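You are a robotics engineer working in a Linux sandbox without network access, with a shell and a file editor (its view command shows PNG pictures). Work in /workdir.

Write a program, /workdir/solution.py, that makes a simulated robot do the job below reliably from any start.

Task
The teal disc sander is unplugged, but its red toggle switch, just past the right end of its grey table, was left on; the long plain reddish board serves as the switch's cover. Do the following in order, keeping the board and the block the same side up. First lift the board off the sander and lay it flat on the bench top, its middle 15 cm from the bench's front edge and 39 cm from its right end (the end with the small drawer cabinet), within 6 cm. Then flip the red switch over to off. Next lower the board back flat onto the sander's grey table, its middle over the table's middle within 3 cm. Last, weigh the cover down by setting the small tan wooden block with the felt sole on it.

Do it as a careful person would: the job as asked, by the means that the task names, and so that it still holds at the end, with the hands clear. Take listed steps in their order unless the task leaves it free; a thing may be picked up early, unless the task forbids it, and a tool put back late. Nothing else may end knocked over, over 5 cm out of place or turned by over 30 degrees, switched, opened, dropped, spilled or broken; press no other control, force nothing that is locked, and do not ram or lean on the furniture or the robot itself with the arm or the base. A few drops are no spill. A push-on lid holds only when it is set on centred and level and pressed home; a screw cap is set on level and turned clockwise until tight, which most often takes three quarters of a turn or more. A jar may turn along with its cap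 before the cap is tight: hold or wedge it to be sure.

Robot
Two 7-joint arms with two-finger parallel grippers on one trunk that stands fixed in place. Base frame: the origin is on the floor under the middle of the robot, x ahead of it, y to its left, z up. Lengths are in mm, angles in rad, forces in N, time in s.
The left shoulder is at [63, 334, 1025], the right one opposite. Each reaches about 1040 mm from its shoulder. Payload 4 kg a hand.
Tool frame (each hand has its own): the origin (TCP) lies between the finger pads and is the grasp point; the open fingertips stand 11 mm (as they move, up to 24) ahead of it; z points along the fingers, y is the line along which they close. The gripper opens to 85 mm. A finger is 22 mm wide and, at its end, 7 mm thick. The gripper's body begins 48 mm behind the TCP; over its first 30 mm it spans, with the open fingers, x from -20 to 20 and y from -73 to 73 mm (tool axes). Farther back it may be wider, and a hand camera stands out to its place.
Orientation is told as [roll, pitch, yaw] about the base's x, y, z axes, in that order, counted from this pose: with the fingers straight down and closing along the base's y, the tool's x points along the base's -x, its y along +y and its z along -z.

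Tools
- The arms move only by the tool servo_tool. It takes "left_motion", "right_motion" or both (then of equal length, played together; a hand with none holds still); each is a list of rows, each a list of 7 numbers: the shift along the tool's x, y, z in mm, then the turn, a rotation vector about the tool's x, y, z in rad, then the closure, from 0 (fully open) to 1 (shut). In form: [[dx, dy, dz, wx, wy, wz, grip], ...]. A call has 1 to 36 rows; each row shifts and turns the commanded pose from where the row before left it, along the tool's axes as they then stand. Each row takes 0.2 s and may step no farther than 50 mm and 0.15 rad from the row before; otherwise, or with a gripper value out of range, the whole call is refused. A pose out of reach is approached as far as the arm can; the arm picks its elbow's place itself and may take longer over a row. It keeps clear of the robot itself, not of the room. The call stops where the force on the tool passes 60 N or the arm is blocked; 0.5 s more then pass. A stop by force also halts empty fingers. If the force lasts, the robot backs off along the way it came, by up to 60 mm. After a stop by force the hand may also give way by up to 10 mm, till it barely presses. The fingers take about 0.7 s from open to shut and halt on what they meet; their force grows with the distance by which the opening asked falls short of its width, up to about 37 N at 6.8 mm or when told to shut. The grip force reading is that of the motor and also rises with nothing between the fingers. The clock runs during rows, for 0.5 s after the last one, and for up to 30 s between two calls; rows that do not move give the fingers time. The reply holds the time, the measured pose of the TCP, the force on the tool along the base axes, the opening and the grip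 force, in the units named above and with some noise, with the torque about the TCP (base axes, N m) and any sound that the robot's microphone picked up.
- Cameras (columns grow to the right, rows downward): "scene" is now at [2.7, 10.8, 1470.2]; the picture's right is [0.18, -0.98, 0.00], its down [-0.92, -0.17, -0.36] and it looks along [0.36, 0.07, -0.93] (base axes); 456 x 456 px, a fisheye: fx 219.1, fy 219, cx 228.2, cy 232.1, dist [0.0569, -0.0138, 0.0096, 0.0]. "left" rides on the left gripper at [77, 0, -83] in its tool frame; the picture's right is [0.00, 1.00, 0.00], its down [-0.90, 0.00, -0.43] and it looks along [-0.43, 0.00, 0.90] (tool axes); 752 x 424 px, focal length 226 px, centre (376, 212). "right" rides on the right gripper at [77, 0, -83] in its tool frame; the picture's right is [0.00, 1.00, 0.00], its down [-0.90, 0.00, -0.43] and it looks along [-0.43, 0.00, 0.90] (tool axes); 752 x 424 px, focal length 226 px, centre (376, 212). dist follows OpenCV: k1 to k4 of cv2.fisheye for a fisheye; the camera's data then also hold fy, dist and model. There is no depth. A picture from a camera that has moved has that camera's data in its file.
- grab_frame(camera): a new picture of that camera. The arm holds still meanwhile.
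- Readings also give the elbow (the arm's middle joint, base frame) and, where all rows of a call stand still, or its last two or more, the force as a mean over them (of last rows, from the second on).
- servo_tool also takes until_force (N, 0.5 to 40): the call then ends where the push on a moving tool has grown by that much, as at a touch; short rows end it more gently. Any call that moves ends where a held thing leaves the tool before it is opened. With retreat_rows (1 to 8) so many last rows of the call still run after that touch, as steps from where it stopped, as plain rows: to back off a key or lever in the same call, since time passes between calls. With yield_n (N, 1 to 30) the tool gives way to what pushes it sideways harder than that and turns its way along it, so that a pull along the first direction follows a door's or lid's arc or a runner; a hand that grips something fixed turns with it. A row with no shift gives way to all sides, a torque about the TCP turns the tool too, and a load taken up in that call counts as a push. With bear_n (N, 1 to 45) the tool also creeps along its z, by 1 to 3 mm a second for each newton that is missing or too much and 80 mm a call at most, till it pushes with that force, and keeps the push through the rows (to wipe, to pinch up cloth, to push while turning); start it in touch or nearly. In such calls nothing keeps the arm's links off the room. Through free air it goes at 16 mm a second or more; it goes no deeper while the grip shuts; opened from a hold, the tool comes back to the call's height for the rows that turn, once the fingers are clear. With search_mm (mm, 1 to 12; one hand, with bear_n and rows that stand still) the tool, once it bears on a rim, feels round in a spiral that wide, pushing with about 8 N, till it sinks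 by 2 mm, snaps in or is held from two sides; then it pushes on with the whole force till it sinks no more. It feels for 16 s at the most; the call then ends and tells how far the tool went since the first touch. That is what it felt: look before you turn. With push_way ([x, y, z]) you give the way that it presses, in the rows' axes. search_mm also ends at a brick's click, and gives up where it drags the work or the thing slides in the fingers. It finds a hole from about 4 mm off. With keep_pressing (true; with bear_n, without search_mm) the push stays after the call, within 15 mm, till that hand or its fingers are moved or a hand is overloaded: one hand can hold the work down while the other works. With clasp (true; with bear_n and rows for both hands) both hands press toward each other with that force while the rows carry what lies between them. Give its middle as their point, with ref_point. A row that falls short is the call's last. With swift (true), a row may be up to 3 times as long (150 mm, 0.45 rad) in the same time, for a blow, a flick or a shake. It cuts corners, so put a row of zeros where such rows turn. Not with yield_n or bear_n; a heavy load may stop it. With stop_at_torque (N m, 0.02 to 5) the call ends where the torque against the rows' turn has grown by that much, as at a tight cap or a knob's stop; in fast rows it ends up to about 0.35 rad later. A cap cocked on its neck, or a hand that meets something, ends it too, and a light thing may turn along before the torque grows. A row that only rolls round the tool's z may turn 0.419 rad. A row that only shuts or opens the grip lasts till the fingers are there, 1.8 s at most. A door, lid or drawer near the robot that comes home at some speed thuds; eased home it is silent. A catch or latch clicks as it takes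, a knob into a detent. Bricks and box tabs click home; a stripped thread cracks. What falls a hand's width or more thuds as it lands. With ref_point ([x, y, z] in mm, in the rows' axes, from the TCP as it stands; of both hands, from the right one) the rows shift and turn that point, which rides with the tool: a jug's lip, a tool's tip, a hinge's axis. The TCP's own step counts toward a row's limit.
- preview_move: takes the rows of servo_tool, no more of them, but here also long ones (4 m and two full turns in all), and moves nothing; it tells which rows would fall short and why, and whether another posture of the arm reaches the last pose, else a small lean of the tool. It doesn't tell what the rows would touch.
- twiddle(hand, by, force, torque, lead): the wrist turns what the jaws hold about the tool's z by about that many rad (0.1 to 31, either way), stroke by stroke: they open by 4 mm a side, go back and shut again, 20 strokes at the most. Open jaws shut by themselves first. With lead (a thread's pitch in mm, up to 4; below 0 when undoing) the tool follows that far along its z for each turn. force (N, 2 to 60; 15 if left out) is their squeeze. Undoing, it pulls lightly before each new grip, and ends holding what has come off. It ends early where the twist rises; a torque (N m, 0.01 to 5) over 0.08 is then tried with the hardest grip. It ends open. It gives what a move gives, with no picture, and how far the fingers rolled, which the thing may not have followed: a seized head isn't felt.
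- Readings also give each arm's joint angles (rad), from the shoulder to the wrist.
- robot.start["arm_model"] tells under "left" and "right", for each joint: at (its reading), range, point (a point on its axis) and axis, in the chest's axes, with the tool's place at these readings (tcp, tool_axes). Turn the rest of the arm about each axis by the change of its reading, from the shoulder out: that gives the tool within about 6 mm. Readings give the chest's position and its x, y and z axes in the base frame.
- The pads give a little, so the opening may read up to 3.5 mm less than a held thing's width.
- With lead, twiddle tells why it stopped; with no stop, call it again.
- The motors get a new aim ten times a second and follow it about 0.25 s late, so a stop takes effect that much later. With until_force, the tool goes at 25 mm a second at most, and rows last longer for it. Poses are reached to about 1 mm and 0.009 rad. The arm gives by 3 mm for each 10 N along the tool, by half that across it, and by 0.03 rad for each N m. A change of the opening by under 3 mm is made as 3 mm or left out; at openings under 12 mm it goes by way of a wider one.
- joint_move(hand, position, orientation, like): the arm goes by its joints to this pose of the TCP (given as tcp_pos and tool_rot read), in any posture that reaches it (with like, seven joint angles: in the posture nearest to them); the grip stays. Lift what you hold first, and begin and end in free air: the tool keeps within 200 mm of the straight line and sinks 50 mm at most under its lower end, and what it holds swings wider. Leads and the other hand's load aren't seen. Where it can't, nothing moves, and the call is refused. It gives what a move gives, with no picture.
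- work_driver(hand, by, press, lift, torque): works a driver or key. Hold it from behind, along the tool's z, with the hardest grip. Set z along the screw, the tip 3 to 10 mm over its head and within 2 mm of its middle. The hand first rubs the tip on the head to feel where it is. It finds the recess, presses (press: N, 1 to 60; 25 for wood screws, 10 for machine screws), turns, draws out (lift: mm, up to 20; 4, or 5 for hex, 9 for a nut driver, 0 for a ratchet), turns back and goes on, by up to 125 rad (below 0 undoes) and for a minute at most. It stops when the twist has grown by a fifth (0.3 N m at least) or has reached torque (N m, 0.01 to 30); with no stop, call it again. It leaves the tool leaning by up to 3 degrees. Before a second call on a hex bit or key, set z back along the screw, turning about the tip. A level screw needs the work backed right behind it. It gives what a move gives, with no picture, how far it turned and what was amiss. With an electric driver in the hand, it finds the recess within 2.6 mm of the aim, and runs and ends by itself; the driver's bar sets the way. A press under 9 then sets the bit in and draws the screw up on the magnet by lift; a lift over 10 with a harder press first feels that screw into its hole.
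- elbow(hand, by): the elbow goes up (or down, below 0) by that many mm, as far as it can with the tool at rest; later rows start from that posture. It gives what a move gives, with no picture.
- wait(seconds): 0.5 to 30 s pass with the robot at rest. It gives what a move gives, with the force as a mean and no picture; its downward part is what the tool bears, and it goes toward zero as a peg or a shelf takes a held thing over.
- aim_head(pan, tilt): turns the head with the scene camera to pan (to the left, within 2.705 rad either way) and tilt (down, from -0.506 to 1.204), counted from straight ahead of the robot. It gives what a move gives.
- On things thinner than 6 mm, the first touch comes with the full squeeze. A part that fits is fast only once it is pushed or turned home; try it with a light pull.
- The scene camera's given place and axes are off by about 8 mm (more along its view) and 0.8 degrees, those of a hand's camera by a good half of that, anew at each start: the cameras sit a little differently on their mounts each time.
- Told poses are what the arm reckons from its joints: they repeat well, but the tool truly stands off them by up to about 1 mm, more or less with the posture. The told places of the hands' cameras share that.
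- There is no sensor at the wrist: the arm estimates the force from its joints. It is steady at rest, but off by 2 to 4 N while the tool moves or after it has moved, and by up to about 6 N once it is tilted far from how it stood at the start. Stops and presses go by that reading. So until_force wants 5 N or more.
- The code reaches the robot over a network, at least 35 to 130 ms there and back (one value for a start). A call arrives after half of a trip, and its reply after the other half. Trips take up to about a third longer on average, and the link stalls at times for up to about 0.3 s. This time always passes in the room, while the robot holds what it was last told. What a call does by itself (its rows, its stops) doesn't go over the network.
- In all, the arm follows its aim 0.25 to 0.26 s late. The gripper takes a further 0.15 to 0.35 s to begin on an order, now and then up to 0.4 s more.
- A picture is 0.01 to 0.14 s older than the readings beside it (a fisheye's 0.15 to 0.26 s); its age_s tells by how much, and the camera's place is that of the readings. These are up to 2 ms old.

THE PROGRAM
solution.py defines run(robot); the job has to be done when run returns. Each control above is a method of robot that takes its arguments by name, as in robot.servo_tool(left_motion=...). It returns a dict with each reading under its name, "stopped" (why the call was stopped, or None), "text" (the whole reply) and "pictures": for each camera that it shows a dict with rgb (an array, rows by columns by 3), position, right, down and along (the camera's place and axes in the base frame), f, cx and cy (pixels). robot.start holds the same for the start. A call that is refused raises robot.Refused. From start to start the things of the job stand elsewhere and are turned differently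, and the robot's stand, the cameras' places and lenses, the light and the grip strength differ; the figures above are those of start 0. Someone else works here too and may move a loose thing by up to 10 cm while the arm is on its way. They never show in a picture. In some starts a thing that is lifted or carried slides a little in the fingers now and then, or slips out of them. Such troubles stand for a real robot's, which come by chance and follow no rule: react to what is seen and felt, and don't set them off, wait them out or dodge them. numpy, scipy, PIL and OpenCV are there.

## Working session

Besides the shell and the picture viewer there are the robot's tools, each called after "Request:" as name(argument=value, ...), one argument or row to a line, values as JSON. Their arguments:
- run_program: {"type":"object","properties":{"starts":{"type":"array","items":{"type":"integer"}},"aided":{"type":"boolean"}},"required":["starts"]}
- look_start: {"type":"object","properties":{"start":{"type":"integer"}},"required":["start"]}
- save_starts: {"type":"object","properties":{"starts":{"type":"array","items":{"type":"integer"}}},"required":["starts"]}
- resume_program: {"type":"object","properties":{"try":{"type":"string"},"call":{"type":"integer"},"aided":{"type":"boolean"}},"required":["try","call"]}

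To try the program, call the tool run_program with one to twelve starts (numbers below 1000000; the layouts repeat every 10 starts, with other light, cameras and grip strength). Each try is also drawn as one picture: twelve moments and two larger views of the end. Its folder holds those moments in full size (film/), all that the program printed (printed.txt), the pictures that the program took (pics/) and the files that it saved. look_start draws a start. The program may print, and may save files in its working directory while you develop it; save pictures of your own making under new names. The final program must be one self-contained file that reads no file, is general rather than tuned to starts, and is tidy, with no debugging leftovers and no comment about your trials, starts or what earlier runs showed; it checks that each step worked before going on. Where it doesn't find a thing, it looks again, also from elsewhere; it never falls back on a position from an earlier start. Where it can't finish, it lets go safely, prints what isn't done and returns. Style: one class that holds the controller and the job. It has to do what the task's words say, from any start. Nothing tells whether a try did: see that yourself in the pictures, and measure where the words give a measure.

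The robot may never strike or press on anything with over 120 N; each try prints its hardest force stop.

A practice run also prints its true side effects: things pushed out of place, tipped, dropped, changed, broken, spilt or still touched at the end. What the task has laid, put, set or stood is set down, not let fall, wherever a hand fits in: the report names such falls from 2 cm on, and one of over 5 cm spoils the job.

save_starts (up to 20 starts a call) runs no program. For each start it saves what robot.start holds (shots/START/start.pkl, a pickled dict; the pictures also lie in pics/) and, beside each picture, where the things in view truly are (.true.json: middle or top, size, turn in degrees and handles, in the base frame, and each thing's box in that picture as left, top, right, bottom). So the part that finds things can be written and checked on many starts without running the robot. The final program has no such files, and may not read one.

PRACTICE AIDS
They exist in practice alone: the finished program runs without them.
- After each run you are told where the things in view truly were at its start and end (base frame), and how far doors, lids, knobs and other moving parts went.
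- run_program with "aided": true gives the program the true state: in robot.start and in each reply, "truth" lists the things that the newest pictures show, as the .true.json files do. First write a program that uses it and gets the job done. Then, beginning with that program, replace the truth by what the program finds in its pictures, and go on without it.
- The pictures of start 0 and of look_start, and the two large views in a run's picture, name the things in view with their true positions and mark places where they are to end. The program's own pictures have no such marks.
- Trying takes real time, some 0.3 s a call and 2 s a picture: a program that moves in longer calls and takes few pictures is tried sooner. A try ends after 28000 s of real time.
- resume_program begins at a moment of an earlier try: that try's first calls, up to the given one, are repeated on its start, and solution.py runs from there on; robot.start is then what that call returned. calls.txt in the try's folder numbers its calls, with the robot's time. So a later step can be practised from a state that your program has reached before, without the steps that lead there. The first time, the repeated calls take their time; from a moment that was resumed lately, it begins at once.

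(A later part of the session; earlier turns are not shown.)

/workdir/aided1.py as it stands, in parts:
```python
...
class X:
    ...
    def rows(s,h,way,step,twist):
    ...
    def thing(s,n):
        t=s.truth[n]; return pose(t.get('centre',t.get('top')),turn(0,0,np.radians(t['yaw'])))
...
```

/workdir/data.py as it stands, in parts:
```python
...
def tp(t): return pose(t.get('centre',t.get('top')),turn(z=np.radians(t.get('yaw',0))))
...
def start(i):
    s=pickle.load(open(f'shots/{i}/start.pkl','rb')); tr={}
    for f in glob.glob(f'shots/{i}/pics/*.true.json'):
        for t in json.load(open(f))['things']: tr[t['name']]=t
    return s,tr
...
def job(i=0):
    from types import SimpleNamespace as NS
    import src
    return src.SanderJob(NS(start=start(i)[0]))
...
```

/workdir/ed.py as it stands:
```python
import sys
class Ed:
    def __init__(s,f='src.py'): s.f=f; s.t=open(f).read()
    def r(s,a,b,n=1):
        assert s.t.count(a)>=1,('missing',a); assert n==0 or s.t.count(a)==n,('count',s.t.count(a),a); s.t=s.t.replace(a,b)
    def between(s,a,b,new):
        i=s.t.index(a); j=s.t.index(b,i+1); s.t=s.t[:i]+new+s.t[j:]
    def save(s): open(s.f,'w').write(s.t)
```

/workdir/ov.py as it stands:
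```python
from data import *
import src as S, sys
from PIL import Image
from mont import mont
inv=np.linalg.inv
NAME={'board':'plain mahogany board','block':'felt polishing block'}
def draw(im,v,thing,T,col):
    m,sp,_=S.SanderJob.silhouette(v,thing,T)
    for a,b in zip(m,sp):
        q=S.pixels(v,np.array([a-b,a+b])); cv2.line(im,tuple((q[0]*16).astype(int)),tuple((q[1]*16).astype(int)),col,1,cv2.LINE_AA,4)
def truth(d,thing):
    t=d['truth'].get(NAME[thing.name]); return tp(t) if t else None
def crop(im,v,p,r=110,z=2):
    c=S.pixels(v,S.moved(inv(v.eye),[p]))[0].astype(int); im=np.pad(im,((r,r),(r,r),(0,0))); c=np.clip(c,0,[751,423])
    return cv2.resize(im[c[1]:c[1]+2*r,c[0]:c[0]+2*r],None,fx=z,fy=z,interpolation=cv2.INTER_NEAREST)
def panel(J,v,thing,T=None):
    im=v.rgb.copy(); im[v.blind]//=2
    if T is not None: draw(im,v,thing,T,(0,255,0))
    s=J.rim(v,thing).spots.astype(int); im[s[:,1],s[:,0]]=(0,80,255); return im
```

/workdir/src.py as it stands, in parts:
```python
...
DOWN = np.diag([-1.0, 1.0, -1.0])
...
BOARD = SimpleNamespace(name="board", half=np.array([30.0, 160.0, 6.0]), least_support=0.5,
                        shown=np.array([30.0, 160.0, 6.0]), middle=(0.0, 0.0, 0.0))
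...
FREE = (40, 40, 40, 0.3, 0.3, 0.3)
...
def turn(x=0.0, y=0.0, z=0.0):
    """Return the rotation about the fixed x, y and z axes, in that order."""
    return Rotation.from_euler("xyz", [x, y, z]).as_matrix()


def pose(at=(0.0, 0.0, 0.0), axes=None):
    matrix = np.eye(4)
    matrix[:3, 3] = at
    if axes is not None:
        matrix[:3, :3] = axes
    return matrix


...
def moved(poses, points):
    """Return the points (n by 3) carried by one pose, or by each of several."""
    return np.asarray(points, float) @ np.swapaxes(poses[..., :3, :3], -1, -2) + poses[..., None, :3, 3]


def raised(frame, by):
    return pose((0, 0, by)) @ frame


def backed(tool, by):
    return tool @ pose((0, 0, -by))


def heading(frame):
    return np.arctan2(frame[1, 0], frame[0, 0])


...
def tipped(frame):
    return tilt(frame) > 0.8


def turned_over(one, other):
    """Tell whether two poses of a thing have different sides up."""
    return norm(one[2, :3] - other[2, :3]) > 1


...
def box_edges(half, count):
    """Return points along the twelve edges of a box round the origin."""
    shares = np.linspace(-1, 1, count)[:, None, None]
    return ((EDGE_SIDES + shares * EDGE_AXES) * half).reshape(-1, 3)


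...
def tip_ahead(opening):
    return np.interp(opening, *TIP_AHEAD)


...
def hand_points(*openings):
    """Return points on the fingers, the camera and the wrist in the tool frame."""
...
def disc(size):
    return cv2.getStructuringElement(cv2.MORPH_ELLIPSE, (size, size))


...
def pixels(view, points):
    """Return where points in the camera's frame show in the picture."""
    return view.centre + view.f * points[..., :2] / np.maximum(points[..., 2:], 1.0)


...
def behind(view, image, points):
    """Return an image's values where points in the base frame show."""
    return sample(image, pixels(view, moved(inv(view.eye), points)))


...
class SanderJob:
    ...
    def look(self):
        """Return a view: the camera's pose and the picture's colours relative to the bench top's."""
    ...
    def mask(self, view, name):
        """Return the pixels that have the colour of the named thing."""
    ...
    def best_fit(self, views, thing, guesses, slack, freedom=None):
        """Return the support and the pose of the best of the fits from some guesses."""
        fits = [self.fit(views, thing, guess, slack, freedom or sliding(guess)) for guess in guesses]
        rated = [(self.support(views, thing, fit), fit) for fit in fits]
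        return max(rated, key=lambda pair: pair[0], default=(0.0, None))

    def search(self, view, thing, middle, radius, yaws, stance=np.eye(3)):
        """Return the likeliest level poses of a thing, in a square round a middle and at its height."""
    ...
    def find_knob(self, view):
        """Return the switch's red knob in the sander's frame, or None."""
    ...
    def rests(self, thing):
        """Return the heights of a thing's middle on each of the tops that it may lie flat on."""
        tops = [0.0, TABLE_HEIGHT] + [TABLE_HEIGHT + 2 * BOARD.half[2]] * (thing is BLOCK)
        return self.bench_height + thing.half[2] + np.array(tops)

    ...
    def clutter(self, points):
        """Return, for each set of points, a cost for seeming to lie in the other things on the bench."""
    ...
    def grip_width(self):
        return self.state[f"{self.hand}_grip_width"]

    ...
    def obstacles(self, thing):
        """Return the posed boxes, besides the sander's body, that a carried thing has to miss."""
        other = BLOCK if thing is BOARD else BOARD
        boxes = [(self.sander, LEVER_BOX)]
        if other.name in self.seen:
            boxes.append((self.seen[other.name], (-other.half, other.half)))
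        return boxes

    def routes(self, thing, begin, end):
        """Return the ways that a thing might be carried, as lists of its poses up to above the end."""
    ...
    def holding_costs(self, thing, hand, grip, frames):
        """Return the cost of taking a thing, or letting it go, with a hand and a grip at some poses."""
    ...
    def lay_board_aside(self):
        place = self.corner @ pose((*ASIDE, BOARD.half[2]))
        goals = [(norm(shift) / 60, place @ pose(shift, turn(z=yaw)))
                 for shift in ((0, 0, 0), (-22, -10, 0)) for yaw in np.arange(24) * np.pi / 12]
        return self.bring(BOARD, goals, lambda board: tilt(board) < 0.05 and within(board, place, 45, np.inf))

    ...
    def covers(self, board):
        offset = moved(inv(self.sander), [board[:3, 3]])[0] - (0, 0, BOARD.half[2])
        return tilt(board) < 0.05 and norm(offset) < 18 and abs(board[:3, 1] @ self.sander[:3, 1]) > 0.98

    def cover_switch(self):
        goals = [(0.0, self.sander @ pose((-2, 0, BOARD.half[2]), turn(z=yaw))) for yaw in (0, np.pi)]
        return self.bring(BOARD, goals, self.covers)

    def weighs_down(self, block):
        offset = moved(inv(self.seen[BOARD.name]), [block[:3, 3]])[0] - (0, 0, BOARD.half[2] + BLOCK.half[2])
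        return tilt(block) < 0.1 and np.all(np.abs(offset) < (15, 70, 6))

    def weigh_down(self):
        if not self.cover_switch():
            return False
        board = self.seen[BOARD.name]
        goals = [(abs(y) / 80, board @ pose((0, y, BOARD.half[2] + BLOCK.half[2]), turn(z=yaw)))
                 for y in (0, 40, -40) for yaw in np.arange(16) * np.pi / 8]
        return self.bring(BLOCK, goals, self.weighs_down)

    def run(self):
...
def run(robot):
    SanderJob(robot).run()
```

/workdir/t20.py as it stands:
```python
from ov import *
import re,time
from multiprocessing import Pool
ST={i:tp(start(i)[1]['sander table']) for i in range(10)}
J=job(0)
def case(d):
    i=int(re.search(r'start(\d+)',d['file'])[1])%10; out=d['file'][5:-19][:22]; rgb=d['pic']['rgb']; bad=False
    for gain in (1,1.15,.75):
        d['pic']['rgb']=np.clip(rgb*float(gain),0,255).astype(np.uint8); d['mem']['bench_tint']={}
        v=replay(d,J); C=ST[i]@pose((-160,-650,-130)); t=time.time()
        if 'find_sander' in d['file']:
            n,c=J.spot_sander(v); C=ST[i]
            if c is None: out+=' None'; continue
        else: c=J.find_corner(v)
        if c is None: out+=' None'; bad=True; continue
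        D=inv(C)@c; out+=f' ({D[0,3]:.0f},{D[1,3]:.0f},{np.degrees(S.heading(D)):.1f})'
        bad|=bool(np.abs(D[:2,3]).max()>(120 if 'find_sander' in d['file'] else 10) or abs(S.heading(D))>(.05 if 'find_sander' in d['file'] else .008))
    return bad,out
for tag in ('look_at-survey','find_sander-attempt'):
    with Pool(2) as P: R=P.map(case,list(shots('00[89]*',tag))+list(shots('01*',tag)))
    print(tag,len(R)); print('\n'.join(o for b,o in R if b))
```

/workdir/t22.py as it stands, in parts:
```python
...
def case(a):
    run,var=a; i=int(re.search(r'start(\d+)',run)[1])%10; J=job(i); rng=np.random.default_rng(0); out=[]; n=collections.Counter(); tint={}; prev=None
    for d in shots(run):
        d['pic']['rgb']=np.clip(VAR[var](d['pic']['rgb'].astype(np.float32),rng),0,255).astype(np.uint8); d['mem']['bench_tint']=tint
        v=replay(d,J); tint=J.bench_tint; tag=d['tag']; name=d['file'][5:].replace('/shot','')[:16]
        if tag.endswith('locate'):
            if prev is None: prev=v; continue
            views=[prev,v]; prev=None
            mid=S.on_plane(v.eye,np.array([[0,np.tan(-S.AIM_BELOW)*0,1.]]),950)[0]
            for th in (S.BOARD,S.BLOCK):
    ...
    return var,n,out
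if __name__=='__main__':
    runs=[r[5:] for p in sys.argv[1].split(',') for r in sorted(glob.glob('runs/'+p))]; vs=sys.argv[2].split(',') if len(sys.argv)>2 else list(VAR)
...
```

View /workdir/v.png

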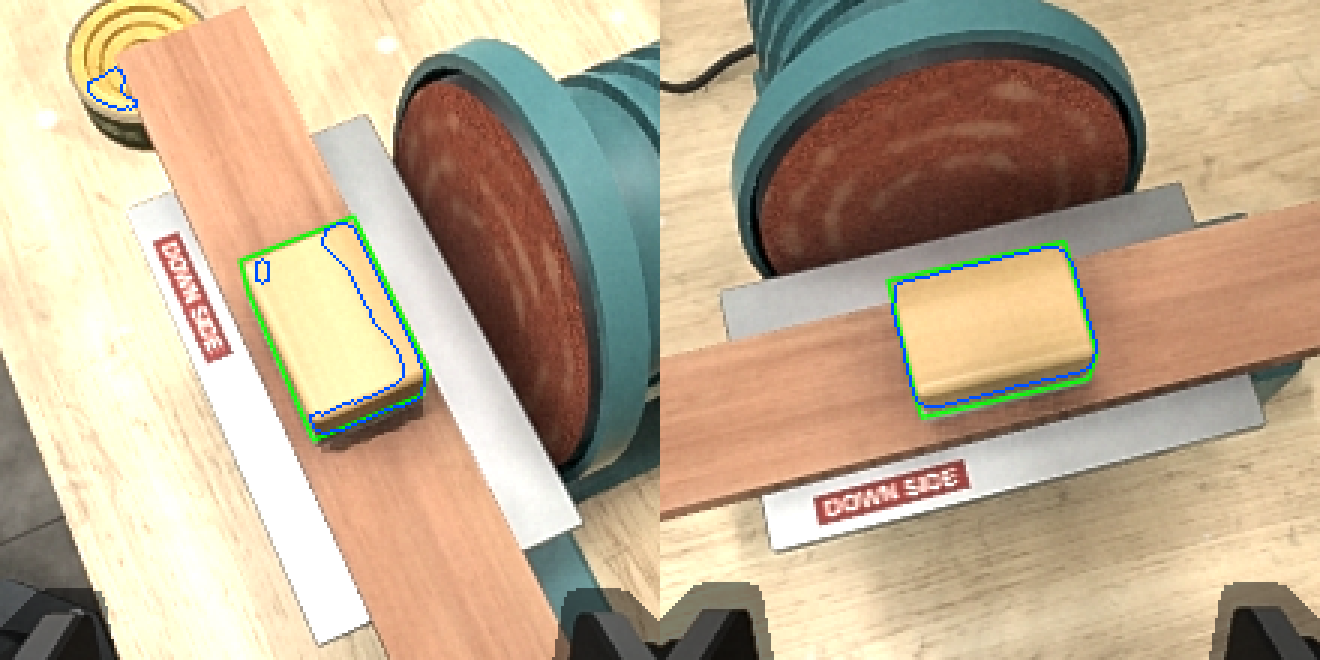

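```bash
cd /workdir && cat > e12.py <<'EOF'
from ed import Ed
e=Ed()
e.between("    def routes(self","    def holding_costs(",'''    def routes(self, thing, begin, end):
        """Return the ways that a thing might be carried, as lists of its poses up to above the end."""
        clear, arrival = raised(begin, 10), raised(end, CARRY_HEIGHT)
        if turned_over(begin, end):
            return [[clear, raised(begin, CARRY_HEIGHT), arrival]]
        sides = moved(inv(self.sander), [begin[:3, 3], end[:3, 3]])[:, 1]
        if abs(sides[0]) < 200:
            clear = pose(-6 * self.sander[:3, 0]) @ clear
        level = clear if tipped(begin) else pose(clear[:3, 3], turn(z=heading(begin)))
        departure = [clear]
        inward = EDGE_MARGIN - (inv(self.corner) @ begin)[0, 3]
        if inward > 0:
            departure.append(raised(level, 35))
            level = pose(inward * self.corner[:3, 0]) @ level

        bend = moved(self.sander, [(-50, 190 * np.sign(sides.sum()), 0)])[0]
        half_turned = Rotation.from_matrix([level[:3, :3], end[:3, :3]]).mean().as_matrix()
        detours = [[], [pose(end[:3, 3], level[:3, :3])], [pose(level[:3, 3], end[:3, :3])]]
        detours += [[pose(bend, axes)] for axes in (level[:3, :3], half_turned, end[:3, :3])]
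        low = max(begin[2, 3], end[2, 3]) + CARRY_HEIGHT
        high = max(low, self.rests(thing)[-1] + CARRY_HEIGHT)
        return [[*departure, *(raised(stop, height - stop[2, 3]) for stop in (level, *detour, end)), arrival]
                for height in sorted({low, high}) for detour in detours]

''')
e.r("""# The board's place on the bench, from the front edge and from the right end.
ASIDE = (150.0, 390.0)
USUAL_BENCH_HEIGHT = 880.0
HEADROOM = 240.0
CARRY_HEIGHT = 25.0
HOVER = 35.0
""","""# The board's place on the bench, from the front edge and from the right end.
ASIDE = (150.0, 390.0)
# A first guess of the bench's height, which is then measured.
USUAL_BENCH_HEIGHT = 880.0

# Clearances: of a travelling hand over the bench, of a carried thing over what it passes,
# of the open fingers before they take a thing, and of a lifted thing from the bench's edge.
HEADROOM = 240.0
CARRY_HEIGHT = 25.0
HOVER = 35.0
EDGE_MARGIN = 110.0
""")
e.r("""            self.state = self.robot.servo_tool(**{f"{self.hand}_motion": rows[first:first + 36]}, **options)
""","""            try:
                self.state = self.robot.servo_tool(**{f"{self.hand}_motion": rows[first:first + 36]}, **options)
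            except self.robot.Refused as refusal:
                return f"refused: {refusal}"
""")
e.r("""        if self.sander is not None:
            self.attempt(self.park)
""","""        self.attempt(self.park)
""")
e.r("""    def attempt(self, step, *arguments):""","""    @staticmethod
    def attempt(step):""")
e.r("if step(*arguments):","if step():")
e.r('''    def lay_board_aside(self):
''','''    def lay_board_aside(self):
        """Return whether the board lies at its place on the bench; if not, take it there."""
''')
e.r('''    def covers(self, board):
''','''    def covers(self, board):
        """Tell whether the board lies flat on the table's middle and reaches over the switch."""
''')
e.r('''    def cover_switch(self):
''','''    def cover_switch(self):
        """Return whether the board lies back on the sander's table; if not, take it there."""
''')
e.r('''    def weighs_down(self, block):
''','''    def weighs_down(self, block):
        """Tell whether the block stands on the board, on its sole and over the table."""
''')
e.r('''    def weigh_down(self):
''','''    def weigh_down(self):
        """Return whether the board is still in place with the block on it; if not, see to that."""
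''')
e.r('''    def run(self):
''','''    def run(self):
        """Take the steps in their order, park the hand and tell what is left undone."""
''')
e.r('"""Park both arms and find roughly where the sander stands."""','"""Look out with each hand in turn and find roughly where the sander stands."""')
e.save()
EOF
python3 e12.py; python3 -m pyflakes src.py; python3 -m pycodestyle --max-line-length=115 src.py; awk 'length>112{print FILENAME": "FNR": "length}' src.py; for c in $(grep -oE '^[A-Z_]+ =' src.py | cut -d' ' -f1); do n=$(grep -cw $c src.py); [ $n -lt 2 ] && echo unused $c; done; for f in $(grep -oE 'def [a-z_]+' src.py | cut -d' ' -f2); do n=$(grep -cw $f src.py); [ $n -lt 2 ] && echo unused $f; done; export OMP_NUM_THREADS=1 OPENBLAS_NUM_THREADS=1; python3 t16.py block 0 120
```

```text
src.py: 543: 117
src.py: 632: 113
src.py: 833: 113
src.py: 839: 116
src.py: 885: 113
src.py: 917: 117
src.py: 1143: 114
unused __init__
1 [223, 449] y45: rDONE c4.1
0 [-13, 161] y20: STUCK
3 [-16, 167] y-134: STUCK
120 stuck 2 regrip 0 38s
python3.13: No module named pyflakes
python3.13: No module named pycodestyle
```

```bash
cd /workdir && cat > e13.py <<'EOF'
from ed import Ed
e=Ed()
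e.r("""            begin = max(np.argmax(ndimage.minimum_filter1d(share, 15) > 0.25) - 20, 0)
            row = begin + np.diff(ndimage.gaussian_filter1d(share, 1))[begin:begin + 25].argmax()
            return row if row > 15 and sighted[row - 15].sum() > 60 and share[row - 15:row - 5].max() < 0.2 else None
""","""            begin = max(np.argmax(ndimage.minimum_filter1d(share, 15) > 0.25) - 20, 15)
            row = begin + np.diff(ndimage.gaussian_filter1d(share, 1))[begin:begin + 25].argmax()
            ends_there = share[row - 15:row - 5].max() < 0.2 < share[row + 5:row + 10].mean()
            return row if ends_there and sighted[row - 15].sum() > 60 else None
""")
e.r("""        support, frame = self.best_fit(views, thing, [fit for fit in (flat, frame) if fit is not None], 12, FREE)
""","""        rough_fits = [fit for fit in (flat, frame) if fit is not None]
        support, frame = self.best_fit(views, thing, rough_fits, 12, FREE)
""")
e.between("        ways = []\n        if thing is BOARD:","        return [SimpleNamespace(pose=backed","""        ways = []
        if thing is BOARD:
            spots, leans = (0, 55, -55, 108, -108, 118, -118), (0, 0.15, -0.15, 0.3, -0.3, 0.5, -0.5)
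            for yaw, spot, lean in itertools.product((np.pi / 2, -np.pi / 2), spots, leans):
                tip = (0, spot, 1.5 + 11 * abs(np.sin(lean)) - thing.half[2])
                ways.append((pose(tip, turn(0, lean, yaw) @ DOWN), 0, 2.5 * abs(lean) + (spot / 130) ** 4))
        else:
            across = [(turn(), 1, 0.0), (turn(z=np.pi / 2), 0, 0.5), (turn(x=np.pi / 2), 2, 0.8)]
            leans = np.arange(24) * np.pi / 12
            for (axes, axis, cost), lean, roll in itertools.product(across, leans, (0, np.pi)):
                ways.append((backed(pose(axes=axes @ turn(0, lean, roll) @ DOWN), -6), axis, cost))
""")
e.r("""            tools = tools[usable]
            strains = [self.strain(hand, backed(tools, by), points, self.obstacles(thing)) for by in (0, HOVER)]
            costs[usable] += np.maximum(*strains) + self.clutter(moved(tools, points)) + 2 * (1 + tools[:, 2, 2])
""","""            tools, boxes = tools[usable], self.obstacles(thing)
            strain = np.maximum(*[self.strain(hand, backed(tools, by), points, boxes) for by in (0, HOVER)])
            costs[usable] += strain + self.clutter(moved(tools, points)) + 2 * (1 + tools[:, 2, 2])
""")
e.r("""        body = box_edges(thing.half, 17 if thing is BOARD else 3)
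""","""        body, boxes = box_edges(thing.half, 17 if thing is BOARD else 3), self.obstacles(thing)
""")
e.r("self.strain(hand, tools[2:], points, self.obstacles(thing)).max()","self.strain(hand, tools[2:], points, boxes).max()")
e.between("        tips = [knob + offset","        if not np.isfinite(min(costs))","""        tips = [knob + offset for offset in ((27, 0, 50), (27, 0, -8), (-8, 0, -8))]
        yaws = np.add.outer((np.pi / 2, -np.pi / 2), (0, 0.3, -0.3)).ravel()
        strokes = [self.sander @ np.array([backed(pose(tip, turn(*angles) @ DOWN), tip_ahead(0)) for tip in tips])
                   for angles in itertools.product((0, 0.15, -0.15), (0, 0.2, -0.2, 0.4, -0.4), yaws)]
        costs = [self.strain(self.hand, stroke, hand_points(0), []).max() + 1 + stroke[0, 2, 2]
                 + 1 - abs(stroke[0, :3, 1] @ self.sander[:3, 0]) for stroke in strokes]
""")
e.r("""        strokes = [self.sander @ np.array([backed(pose(tip, turn(*angles) @ DOWN), tip_ahead(0)) for tip in tips])
""","""        strokes = [backed(self.sander @ [pose(tip, turn(*angles) @ DOWN) for tip in tips], tip_ahead(0))
""")
e.save()
EOF
python3 e13.py; awk 'length>112{print FILENAME": "FNR": "length}' src.py; python3 t20.py | head -4; ls runs/012_start55/pics | head -8; cat runs/012_start55/pics/$(ls runs/012_start55/pics | grep json | sed -n 5p) | head -c 900; echo; head -30 runs/012_start55/calls.txt | cut -c1-200; cp src.py solution.py; python3 -c "import solution"
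```

```text
look_at-survey 61
010_start35/shot_005 (6,5,0.8) (6,5,0.8) (6,5,0.8)
012_start53/shot_006 (4,6,0.5) (4,6,0.5) (2,7,0.3)
012_start55/shot_006 (-3,-1,0.1) None (-3,-1,0.1)
000_left.json
000_left.png
000_right.json
000_right.png
000_scene.json
000_scene.png
003_left.json
003_left.png
{"position": [337.9, -374.8, 1350.2], "right": [0.0036, -1.0, 0.0043], "down": [-0.9547, -0.0047, -0.2975], "along": [0.2975, -0.0029, -0.9547], "f": 225.9, "cx": 376.0, "cy": 212.0, "age_s": 0.107}
1 6.3 s joint_move
2 6.3 s grab_frame
3 8.7 s joint_move
4 15.3 s joint_move
5 15.3 s grab_frame
6 17.6 s joint_move
7 21.4 s joint_move
8 21.4 s grab_frame
9 26.8 s joint_move
10 26.9 s grab_frame
11 32.3 s joint_move
12 32.4 s grab_frame
13 35.8 s joint_move
14 35.9 s grab_frame
15 37.8 s joint_move
16 37.9 s grab_frame
17 40.0 s joint_move
18 40.1 s grab_frame
19 45.8 s joint_move
20 45.9 s grab_frame
21 46.6 s servo_tool
22 54.9 s joint_move
23 55.9 s servo_tool
24 55.9 s grab_frame
25 68.8 s joint_move
26 70.2 s servo_tool
27 70.2 s grab_frame
28 71.0 s servo_tool
29 72.8 s servo_tool
30 72.8 s grab_frameException ignored on flushing sys.stdout:
BrokenPipeError: [Errno 32] Broken pipe
```

Request:
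run_program(
  starts=[100,101,102,103,104,105,106,107,108,109],
)

```text
start 100: the program ran to its end; ended at 378 s after 158 calls; force stops 0; side effects: none; picture: runs/014_start100/film.png
truly, at the start (base frame, mm): plain mahogany board middle [558.0, -53.0, 1016.0], turned 0.0 degrees; sander table top [590.0, -50.0, 1010.0], turned 0.0 degrees; felt polishing block middle [744.0, 300.0, 894.0], turned -60.0 degrees; sanding disc middle [654.0, -50.0, 1015.0], turned to 0.0 degrees (shut 0.0, open 360.0); wax tin middle [580.0, 204.0, 895.0], turned -90.0 degrees
truly, at the end (base frame, mm): plain mahogany board middle [587.0, -52.0, 1016.0], turned 0.0 degrees; sander switch middle [608.0, -172.0, 966.0], turned to -24.0 degrees (shut -24.0, open 24.0); sander table top [590.0, -50.0, 1010.0], turned 0.0 degrees; felt polishing block middle [586.0, -54.0, 1036.0], turned -67.0 degrees; wood offcut middle [520.0, -620.0, 891.0], turned -82.0 degrees; wood offcut middle [533.0, -576.0, 891.0], turned -122.0 degrees
truly, parts that move: sanding disc turns from 0 (shut) to 360 (open) degrees: 0 at the start, 0 to 0 on the way, 0 at the end; sander switch turns from -24 (shut) to 24 (open) degrees: 24 at the start, -24 to 24 on the way, -24 at the end; right side bench drawer slides from 0 (shut) to 385 (open) mm: 0 at the start, 0 to 0 on the way, 0 at the end; top left small parts cabinet drawer slides from 0 (shut) to 125 (open) mm: 0 at the start, 0 to 0 on the way, 0 at the end; middle second small parts cabinet drawer slides from 0 (shut) to 125 (open) mm: 0 at the start, 0 to 0 on the way, 0 at the end; middle left small parts cabinet drawer slides from 0 (shut) to 125 (open) mm: 0 at the start, 0 to 0 on the way, 0 at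 the end; bottom left small parts cabinet drawer slides from 0 (shut) to 125 (open) mm: 0 at the start, 0 to 0 on the way, 0 at the end; bottom second small parts cabinet drawer slides from 0 (shut) to 125 (open) mm: 0 at the start, 0 to 0 on the way, 0 at the end
The job is done.

start 101: the program ran to its end; ended at 661 s after 183 calls; force stops 0; side effects: stock was dropped, not set down; plain mahogany board was let fall 12 cm into its place; picture: runs/014_start101/film.png
truly, at the start (base frame, mm): plain mahogany board middle [326.0, -544.0, 1016.0], turned -45.0 degrees; side bench top top [472.0, -571.0, 880.0], turned -135.0 degrees; sander table top [311.0, -523.0, 1010.0], turned -45.0 degrees; felt polishing block middle [655.0, -279.0, 894.0], turned 134.0 degrees; sanding disc middle [357.0, -569.0, 1015.0], turned to 0.0 degrees (shut 0.0, open 360.0); wax tin middle [489.0, -331.0, 895.0], turned -135.0 degrees; oil pot middle [680.0, -182.0, 910.0], turned -45.0 degrees; mixing cup middle [772.0, -91.0, 910.0], turned -45.0 degrees
truly, at the end (base frame, mm): plain mahogany board middle [147.0, -558.0, 886.0], turned 5.0 degrees; sander switch middle [238.0, -622.0, 966.0], turned to -24.0 degrees (shut -24.0, open 24.0); sander table top [311.0, -523.0, 1010.0], turned -45.0 degrees; felt polishing block middle [655.0, -279.0, 894.0], turned 134.0 degrees; sanding disc middle [357.0, -569.0, 1015.0], turned to 0.0 degrees (shut 0.0, open 360.0)
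truly, parts that move: sanding disc turns from 0 (shut) to 360 (open) degrees: 0 at the start, 0 to 0 on the way, 0 at the end; right side bench drawer slides from 0 (shut) to 385 (open) mm: 0 at the start, 0 to 0 on the way, 0 at the end; top left small parts cabinet drawer slides from 0 (shut) to 125 (open) mm: 0 at the start, 0 to 0 on the way, 0 at the end; middle left small parts cabinet drawer slides from 0 (shut) to 125 (open) mm: 0 at the start, 0 to 0 on the way, 0 at the end; top second small parts cabinet drawer slides from 0 (shut) to 125 (open) mm: 0 at the start, 0 to 0 on the way, 0 at the end; bottom left small parts cabinet drawer slides from 0 (shut) to 125 (open) mm: 0 at the start, 0 to 0 on the way, 0 at the end; sander switch turns from -24 (shut) to 24 (open) degrees: 24 at the start, -24 to 24 on the way, -24 at the end; bottom second small parts cabinet drawer slides from 0 (shut) to 125 (open) mm: 0 at the start, 0 to 0 on the way, 0 at the end
Trying again: the right arm was stopped: stopped in row 10 (right hand): the arm was blocked; the commanded pose is now the measured one
Trying again: there is no way to move the board
Trying again: there is no way to move the board
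Trying again: there is no way to move the board
Trying again: there is no way to move the board
Trying again: there is no way to move the board
Trying again: there is no way to move the board
Trying again: there is no way to move the board
Trying again: there is no way to move the board
Trying again: there is no way to move the board
Trying again: there is no way to move the board
Trying again: there is no way to move the board
Not done: laying the board back on the sander's table; setting the block on the board

start 102: the program ran to its end; ended at 448 s after 179 calls; force stops 0; side effects: none; picture: runs/014_start102/film.png
truly, at the start (base frame, mm): plain mahogany board middle [359.0, -495.0, 1016.0], turned -45.0 degrees; sander table top [346.0, -488.0, 1010.0], turned -45.0 degrees; felt polishing block middle [462.0, -185.0, 894.0], turned -178.0 degrees; sanding disc middle [392.0, -534.0, 1015.0], turned to 0.0 degrees (shut 0.0, open 360.0); wax tin middle [531.0, -289.0, 895.0], turned -135.0 degrees
truly, at the end (base frame, mm): plain mahogany board middle [343.0, -488.0, 1016.0], turned -45.0 degrees; sander table top [346.0, -488.0, 1010.0], turned -45.0 degrees; felt polishing block middle [344.0, -489.0, 1036.0], turned 158.0 degrees; sanding disc middle [392.0, -534.0, 1015.0], turned to 0.0 degrees (shut 0.0, open 360.0)
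truly, parts that move: sanding disc turns from 0 (shut) to 360 (open) degrees: 0 at the start, 0 to 0 on the way, 0 at the end; right side bench drawer slides from 0 (shut) to 385 (open) mm: 0 at the start, 0 to 0 on the way, 0 at the end; top left small parts cabinet drawer slides from 0 (shut) to 125 (open) mm: 0 at the start, 0 to 0 on the way, 0 at the end; middle left small parts cabinet drawer slides from 0 (shut) to 125 (open) mm: 0 at the start, 0 to 0 on the way, 0 at the end; bottom left small parts cabinet drawer slides from 0 (shut) to 125 (open) mm: 0 at the start, 0 to 0 on the way, 0 at the end; middle second small parts cabinet drawer slides from 0 (shut) to 125 (open) mm: 0 at the start, 0 to 0 on the way, 0 at the end; bottom second small parts cabinet drawer slides from 0 (shut) to 125 (open) mm: 0 at the start, 0 to 0 on the way, 0 at the end; bottom third small parts cabinet drawer slides from 0 (shut) to 125 (open) mm: 0 at the start, 0 to 0 on the way, 0 at the end
Trying again: the right arm was stopped: stopped in row 6 (right hand): the held thing left the tool; the commanded pose is now the measured one
The job is done.

start 103: the program ran to its end; ended at 358 s after 153 calls; force stops 0; side effects: none; picture: runs/014_start103/film.png
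truly, at the start (base frame, mm): plain mahogany board middle [471.0, 331.0, 1016.0], turned 45.0 degrees; side bench top top [536.0, 508.0, 880.0], turned -45.0 degrees; sander table top [488.0, 346.0, 1010.0], turned 45.0 degrees; felt polishing block middle [193.0, 605.0, 894.0], turned -36.0 degrees; sanding disc middle [534.0, 392.0, 1015.0], turned to 0.0 degrees (shut 0.0, open 360.0); wax tin middle [308.0, 512.0, 895.0], turned -45.0 degrees
truly, at the end (base frame, mm): plain mahogany board middle [489.0, 343.0, 1016.0], turned 45.0 degrees; side bench top top [536.0, 508.0, 880.0], turned -45.0 degrees; sander table top [488.0, 346.0, 1010.0], turned 45.0 degrees; felt polishing block middle [487.0, 342.0, 1036.0], turned -113.0 degrees; wax tin middle [308.0, 512.0, 895.0], turned -45.0 degrees; sanding disc middle [534.0, 392.0, 1015.0], turned to 0.0 degrees (shut 0.0, open 360.0)
truly, parts that move: sanding disc turns from 0 (shut) to 360 (open) degrees: 0 at the start, 0 to 0 on the way, 0 at the end; sander switch turns from -24 (shut) to 24 (open) degrees: 24 at the start, -24 to 24 on the way, -24 at the end; right side bench drawer slides from 0 (shut) to 385 (open) mm: 0 at the start, 0 to 0 on the way, 0 at the end; top left small parts cabinet drawer slides from 0 (shut) to 125 (open) mm: 0 at the start, 0 to 0 on the way, 0 at the end; middle left small parts cabinet drawer slides from 0 (shut) to 125 (open) mm: 0 at the start, 0 to 0 on the way, 0 at the end; top second small parts cabinet drawer slides from 0 (shut) to 125 (open) mm: 0 at the start, 0 to 0 on the way, 0 at the end; middle second small parts cabinet drawer slides from 0 (shut) to 125 (open) mm: 0 at the start, 0 to 0 on the way, 0 at the end; bottom left small parts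 cabinet drawer slides from 0 (shut) to 125 (open) mm: 0 at the start, 0 to 0 on the way, 0 at the end
The job is done.

start 104: the program ran to its end; ended at 351 s after 153 calls; force stops 0; side effects: none; picture: runs/014_start104/film.png
truly, at the start (base frame, mm): plain mahogany board middle [660.0, -49.0, 1016.0], turned 0.0 degrees; side bench top top [788.0, 30.0, 880.0], turned -90.0 degrees; sander switch middle [682.0, -172.0, 966.0], turned to 24.0 degrees (shut -24.0, open 24.0); sander table top [640.0, -50.0, 1010.0], turned 0.0 degrees; felt polishing block middle [678.0, 368.0, 894.0], turned -175.0 degrees; wax tin middle [630.0, 225.0, 895.0], turned -90.0 degrees; sanding disc middle [704.0, -50.0, 1015.0], turned to 0.0 degrees (shut 0.0, open 360.0)
truly, at the end (base frame, mm): plain mahogany board middle [637.0, -54.0, 1016.0], turned 0.0 degrees; sander switch middle [658.0, -172.0, 966.0], turned to -24.0 degrees (shut -24.0, open 24.0); sander table top [640.0, -50.0, 1010.0], turned 0.0 degrees; felt polishing block middle [637.0, -54.0, 1036.0], turned 90.0 degrees
truly, parts that move: sander switch turns from -24 (shut) to 24 (open) degrees: 24 at the start, -24 to 24 on the way, -24 at the end; sanding disc turns from 0 (shut) to 360 (open) degrees: 0 at the start, 0 to 0 on the way, 0 at the end; top second small parts cabinet drawer slides from 0 (shut) to 125 (open) mm: 0 at the start, 0 to 0 on the way, 0 at the end; right side bench drawer slides from 0 (shut) to 385 (open) mm: 0 at the start, 0 to 0 on the way, 0 at the end; top left small parts cabinet drawer slides from 0 (shut) to 125 (open) mm: 0 at the start, 0 to 0 on the way, 0 at the end; top third small parts cabinet drawer slides from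 0 (shut) to 125 (open) mm: 0 at the start, 0 to 0 on the way, 0 at the end; middle second small parts cabinet drawer slides from 0 (shut) to 125 (open) mm: 0 at the start, 0 to 0 on the way, 0 at the end; middle left small parts cabinet drawer slides from 0 (shut) to 125 (open) mm: 0 at the start, 0 to 0 on the way, 0 at the end
The job is done.

start 105: the program ran to its end; ended at 381 s after 169 calls; force stops 0; side effects: none; picture: runs/014_start105/film.png
truly, at the start (base frame, mm): plain mahogany board middle [596.0, -4.0, 1016.0], turned 0.0 degrees; sander switch middle [632.0, -122.0, 966.0], turned to 24.0 degrees (shut -24.0, open 24.0); sander table top [590.0, 0.0, 1010.0], turned 0.0 degrees; felt polishing block middle [705.0, 306.0, 894.0], turned 34.0 degrees; sanding disc middle [654.0, 0.0, 1015.0], turned to 0.0 degrees (shut 0.0, open 360.0); wax tin middle [580.0, 274.0, 895.0], turned -90.0 degrees
truly, at the end (base frame, mm): plain mahogany board middle [587.0, -3.0, 1016.0], turned 0.0 degrees; side bench top top [738.0, 80.0, 880.0], turned -90.0 degrees; sander switch middle [608.0, -122.0, 966.0], turned to -24.0 degrees (shut -24.0, open 24.0); sander table top [590.0, 0.0, 1010.0], turned 0.0 degrees; felt polishing block middle [586.0, -3.0, 1036.0], turned 23.0 degrees; wood offcut middle [520.0, -570.0, 891.0], turned -82.0 degrees; wood offcut middle [533.0, -526.0, 891.0], turned -122.0 degrees
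truly, parts that move: sander switch turns from -24 (shut) to 24 (open) degrees: 24 at the start, -24 to 24 on the way, -24 at the end; sanding disc turns from 0 (shut) to 360 (open) degrees: 0 at the start, 0 to 0 on the way, 0 at the end; right side bench drawer slides from 0 (shut) to 385 (open) mm: 0 at the start, 0 to 0 on the way, 0 at the end; top left small parts cabinet drawer slides from 0 (shut) to 125 (open) mm: 0 at the start, 0 to 0 on the way, 0 at the end; middle second small parts cabinet drawer slides from 0 (shut) to 125 (open) mm: 0 at the start, 0 to 0 on the way, 0 at the end; middle left small parts cabinet drawer slides from 0 (shut) to 125 (open) mm: 0 at the start, 0 to 0 on the way, 0 at the end; bottom left small parts cabinet drawer slides from 0 (shut) to 125 (open) mm: 0 at the start, 0 to 0 on the way, 0 at the end; middle third small parts cabinet drawer slides from 0 (shut) to 125 (open) mm: 0 at the start, 0 to 0 on the way, 0 at the end
Trying again: there is no way to move the block
The job is done.

start 106: the program ran to its end; ended at 387 s after 161 calls; force stops 0; side effects: none; picture: runs/014_start106/film.png
truly, at the start (base frame, mm): plain mahogany board middle [496.0, 349.0, 1016.0], turned 45.0 degrees; side bench top top [536.0, 508.0, 880.0], turned -45.0 degrees; sander table top [488.0, 346.0, 1010.0], turned 45.0 degrees; felt polishing block middle [384.0, 675.0, 894.0], turned -103.0 degrees; sanding disc middle [534.0, 392.0, 1015.0], turned to 0.0 degrees (shut 0.0, open 360.0); wax tin middle [289.0, 532.0, 895.0], turned -45.0 degrees; oil pot middle [140.0, 723.0, 910.0], turned 45.0 degrees
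truly, at the end (base frame, mm): plain mahogany board middle [489.0, 343.0, 1016.0], turned 45.0 degrees; side bench top top [536.0, 508.0, 880.0], turned -45.0 degrees; sander table top [488.0, 346.0, 1010.0], turned 45.0 degrees; felt polishing block middle [488.0, 341.0, 1036.0], turned -135.0 degrees; wax tin middle [289.0, 532.0, 895.0], turned -45.0 degrees; sanding disc middle [534.0, 392.0, 1015.0], turned to 0.0 degrees (shut 0.0, open 360.0)
truly, parts that move: sanding disc turns from 0 (shut) to 360 (open) degrees: 0 at the start, 0 to 0 on the way, 0 at the end; sander switch turns from -24 (shut) to 24 (open) degrees: 24 at the start, -24 to 24 on the way, -24 at the end; right side bench drawer slides from 0 (shut) to 385 (open) mm: 0 at the start, 0 to 0 on the way, 0 at the end; top left small parts cabinet drawer slides from 0 (shut) to 125 (open) mm: 0 at the start, 0 to 0 on the way, 0 at the end; middle left small parts cabinet drawer slides from 0 (shut) to 125 (open) mm: 0 at the start, 0 to 0 on the way, 0 at the end; top second small parts cabinet drawer slides from 0 (shut) to 125 (open) mm: 0 at the start, 0 to 0 on the way, 0 at the end; middle second small parts cabinet drawer slides from 0 (shut) to 125 (open) mm: 0 at the start, 0 to 0 on the way, 0 at the end; bottom left small parts cabinet drawer slides from 0 (shut) to 125 (open) mm: 0 at the start, 0 to 0 on the way, 0 at the end
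The job is done.

start 107: the program ran to its end; ended at 554 s after 232 calls; force stops 0; side effects: none; picture: runs/014_start107/film.png
truly, at the start (base frame, mm): plain mahogany board middle [668.0, -50.0, 1016.0], turned 0.0 degrees; side bench top top [788.0, 30.0, 880.0], turned -90.0 degrees; sander switch middle [682.0, -172.0, 966.0], turned to 24.0 degrees (shut -24.0, open 24.0); sander table top [640.0, -50.0, 1010.0], turned 0.0 degrees; felt polishing block middle [518.0, 386.0, 894.0], turned -58.0 degrees; wax tin middle [591.0, 260.0, 895.0], turned -90.0 degrees; sanding disc middle [704.0, -50.0, 1015.0], turned to 0.0 degrees (shut 0.0, open 360.0)
truly, at the end (base frame, mm): plain mahogany board middle [637.0, -53.0, 1016.0], turned 0.0 degrees; sander switch middle [658.0, -172.0, 966.0], turned to -24.0 degrees (shut -24.0, open 24.0); sander table top [640.0, -50.0, 1010.0], turned 0.0 degrees; felt polishing block middle [637.0, -54.0, 1036.0], turned -23.0 degrees
truly, parts that move: sander switch turns from -24 (shut) to 24 (open) degrees: 24 at the start, -24 to 24 on the way, -24 at the end; sanding disc turns from 0 (shut) to 360 (open) degrees: 0 at the start, 0 to 0 on the way, 0 at the end; top second small parts cabinet drawer slides from 0 (shut) to 125 (open) mm: 0 at the start, 0 to 0 on the way, 0 at the end; right side bench drawer slides from 0 (shut) to 385 (open) mm: 0 at the start, 0 to 0 on the way, 0 at the end; top left small parts cabinet drawer slides from 0 (shut) to 125 (open) mm: 0 at the start, 0 to 0 on the way, 0 at the end; middle left small parts cabinet drawer slides from 0 (shut) to 125 (open) mm: 0 at the start, 0 to 0 on the way, 0 at the end; bottom left small parts cabinet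 drawer slides from 0 (shut) to 125 (open) mm: 0 at the start, 0 to 0 on the way, 0 at the end; middle second small parts cabinet drawer slides from 0 (shut) to 125 (open) mm: 0 at the start, 0 to 0 on the way, 0 at the end
Trying again: the board has slipped
Trying again: the right arm was stopped: stopped in row 1 (right hand): the held thing left the tool; the commanded pose is now the measured one
Trying again: the board is not where it was
Trying again: the right arm was stopped: stopped in row 4 (right hand): the held thing left the tool; the commanded pose is now the measured one
The job is done.

start 108: the program ran to its end; ended at 384 s after 157 calls; force stops 0; side effects: none; picture: runs/014_start108/film.png
truly, at the start (base frame, mm): plain mahogany board middle [332.0, -541.0, 1016.0], turned -45.0 degrees; side bench top top [473.0, -571.0, 880.0], turned -135.0 degrees; sander table top [311.0, -523.0, 1010.0], turned -45.0 degrees; felt polishing block middle [719.0, -400.0, 894.0], turned -123.0 degrees; sanding disc middle [357.0, -569.0, 1015.0], turned to 0.0 degrees (shut 0.0, open 360.0); wax tin middle [492.0, -329.0, 895.0], turned -135.0 degrees
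truly, at the end (base frame, mm): plain mahogany board middle [308.0, -524.0, 1016.0], turned -45.0 degrees; sander table top [311.0, -523.0, 1010.0], turned -45.0 degrees; felt polishing block middle [309.0, -524.0, 1036.0], turned -157.0 degrees; sanding disc middle [357.0, -569.0, 1015.0], turned to 0.0 degrees (shut 0.0, open 360.0)
truly, parts that move: sanding disc turns from 0 (shut) to 360 (open) degrees: 0 at the start, 0 to 0 on the way, 0 at the end; right side bench drawer slides from 0 (shut) to 385 (open) mm: 0 at the start, 0 to 0 on the way, 0 at the end; top left small parts cabinet drawer slides from 0 (shut) to 125 (open) mm: 0 at the start, 0 to 0 on the way, 0 at the end; top second small parts cabinet drawer slides from 0 (shut) to 125 (open) mm: 0 at the start, 0 to 0 on the way, 0 at the end; middle second small parts cabinet drawer slides from 0 (shut) to 125 (open) mm: 0 at the start, 0 to 0 on the way, 0 at the end; bottom left small parts cabinet drawer slides from 0 (shut) to 125 (open) mm: 0 at the start, 0 to 0 on the way, 0 at the end; bottom second small parts cabinet drawer slides from 0 (shut) to 125 (open) mm: 0 at the start, 0 to 0 on the way, 0 at the end; sander switch turns from -24 (shut) to 24 (open) degrees: 24 at the start, -24 to 24 on the way, -24 at the end
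The job is done.

start 109: the program ran to its end; ended at 343 s after 153 calls; force stops 0; side effects: none; picture: runs/014_start109/film.png
truly, at the start (base frame, mm): plain mahogany board middle [668.0, -102.0, 1016.0], turned 0.0 degrees; side bench top top [788.0, -20.0, 880.0], turned -90.0 degrees; sander switch middle [682.0, -222.0, 966.0], turned to 24.0 degrees (shut -24.0, open 24.0); sander table top [640.0, -100.0, 1010.0], turned 0.0 degrees; felt polishing block middle [725.0, 181.0, 894.0], turned 58.0 degrees; wax tin middle [630.0, 138.0, 895.0], turned -90.0 degrees; sanding disc middle [704.0, -100.0, 1015.0], turned to 0.0 degrees (shut 0.0, open 360.0)
truly, at the end (base frame, mm): plain mahogany board middle [637.0, -104.0, 1016.0], turned 0.0 degrees; sander switch middle [658.0, -222.0, 966.0], turned to -24.0 degrees (shut -24.0, open 24.0); sander table top [640.0, -100.0, 1010.0], turned 0.0 degrees; felt polishing block middle [635.0, -65.0, 1036.0], turned 67.0 degrees
truly, parts that move: sander switch turns from -24 (shut) to 24 (open) degrees: 24 at the start, -24 to 24 on the way, -24 at the end; sanding disc turns from 0 (shut) to 360 (open) degrees: 0 at the start, 0 to 0 on the way, 0 at the end; right side bench drawer slides from 0 (shut) to 385 (open) mm: 0 at the start, 0 to 0 on the way, 0 at the end; top second small parts cabinet drawer slides from 0 (shut) to 125 (open) mm: 0 at the start, 0 to 0 on the way, 0 at the end; top left small parts cabinet drawer slides from 0 (shut) to 125 (open) mm: 0 at the start, 0 to 0 on the way, 0 at the end; middle left small parts cabinet drawer slides from 0 (shut) to 125 (open) mm: 0 at the start, 0 to 0 on the way, 0 at the end; bottom left small parts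 cabinet drawer slides from 0 (shut) to 125 (open) mm: 0 at the start, 0 to 0 on the way, 0 at the end; middle second small parts cabinet drawer slides from 0 (shut) to 125 (open) mm: 0 at the start, 0 to 0 on the way, 0 at the end
The job is done.
```

```bash
cd /workdir && cat > judge.py <<'EOF'
# Rectify the program's pictures onto the bench and measure the board against the true goal.
from data import *
import src as S, sys, re
from PIL import Image
from multiprocessing import Pool
from types import SimpleNamespace as NS
inv=np.linalg.inv
ST={i:tp(start(i)[1]['sander table']) for i in range(10)}
def case(run):
    i=int(re.search(r'start(\d+)',run)[1])%10; J=job(i); J.sander=ST[i]; out=[]; best=None
    goal=ST[i]@pose((-10,-260,-124)); st=np.arange(-260,260,1.5); G=np.stack(np.broadcast_arrays(-st[:,None],-st,6.),-1); P=S.moved(goal,G); knobs=[]
    for f in sorted(glob.glob(run+'/pics/*.json')):
        cam=f.split('_')[-1][:-5]; p=json.load(open(f))
        if cam=='scene' or '/000_' in f or p['position'][2]<1200: continue
        p={k:np.array(x) for k,x in p.items()}; p['rgb']=np.array(Image.open(f[:-4]+'png').convert('RGB'))
        J.hand=cam; J.state={cam+'_grip_width':85.}; J.robot=NS(grab_frame=lambda camera:dict(pictures={camera:p})); v=J.look(); n=int(f.split('/')[-1][:3])
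        k=J.find_knob(v)
        if k is not None and np.linalg.norm((inv(ST[i])@v.eye)[:2,3]-(0,-122))<130: knobs.append(f"{n}:{'off' if k[0]<28 else 'on'}")
        m=(S.behind(v,J.mask(v,'board')&~v.blind,P)>.5).astype(np.uint8); m=cv2.morphologyEx(m,cv2.MORPH_CLOSE,S.disc(7))
        for c in cv2.findContours(m,cv2.RETR_EXTERNAL,cv2.CHAIN_APPROX_NONE)[0]:
            (x,y),(w,h),a=cv2.minAreaRect(c); L,W=max(w,h)*1.5,min(w,h)*1.5
            if 308<L<338 and 52<W<78:
                du,dv=260-y*1.5,260-x*1.5; out.append(f'{n}:{np.hypot(du,dv):.0f}')
                if best is None:
                    sp=S.pixels(v,S.moved(inv(v.eye),P)).astype(np.float32); best=cv2.remap(v.rgb,sp[...,0],sp[...,1],cv2.INTER_LINEAR)
                    cv2.circle(best,(173,173),40,(0,160,0),1); cv2.circle(best,(int(x),int(y)),2,(0,0,255),-1); cv2.putText(best,run[-3:],(5,20),0,.6,(0,0,255),2)
    return f"{run[5:]} aside(call:mm off) {' '.join(out[:6])} | knob {' '.join(knobs[:5])}", best if best is not None else np.zeros((347,347,3),np.uint8)
if __name__=='__main__':
    with Pool(2) as Q: R=Q.map(case,sorted(glob.glob('runs/'+sys.argv[1]+'*')),1)
    print('\n'.join(r[0] for r in R)); I=[r[1] for r in R]; k=(len(I)+1)//2; I+=[I[0]*0]*(2*k-len(I))
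    Image.fromarray(cv2.resize(np.vstack([np.hstack(I[:k]),np.hstack(I[k:])]),None,fx=.75,fy=.75,interpolation=cv2.INTER_AREA)).save('v.png')
EOF
export OMP_NUM_THREADS=1 OPENBLAS_NUM_THREADS=1; python3 judge.py 014
```

```text
014_start100 aside(call:mm off) 59:7 65:6 68:5 82:5 86:8 91:6 | knob 17:on 19:on 22:on 27:on 68:on
014_start101 aside(call:mm off) 63:7 68:2 73:7 87:8 90:8 96:2 | knob 68:on 73:on 87:off 96:off 117:off
014_start102 aside(call:mm off) 63:0 68:5 73:2 87:2 91:1 96:5 | knob 68:on 73:on 87:off 96:off 119:off
014_start103 aside(call:mm off) 61:10 67:11 72:9 86:9 88:10 93:11 | knob 14:on 17:on 19:on 22:on 67:on
014_start104 aside(call:mm off) 61:15 66:6 68:11 83:11 87:15 92:7 | knob 68:on 83:off
014_start105 aside(call:mm off) 59:10 64:5 66:7 81:6 85:10 90:6 | knob 66:on 81:off
014_start106 aside(call:mm off) 65:30 70:34 75:27 89:28 91:29 96:34 | knob 18:on 21:on 70:on 75:on 89:off
014_start107 aside(call:mm off) 117:31 122:28 124:27 137:28 141:30 145:28 | knob 124:on 137:off
014_start108 aside(call:mm off) 63:6 68:7 73:7 87:8 90:6 96:6 | knob 68:on 73:on 87:off 96:off
014_start109 aside(call:mm off) 61:12 66:7 69:10 83:10 87:12 92:6 | knob 69:on 83:off
```

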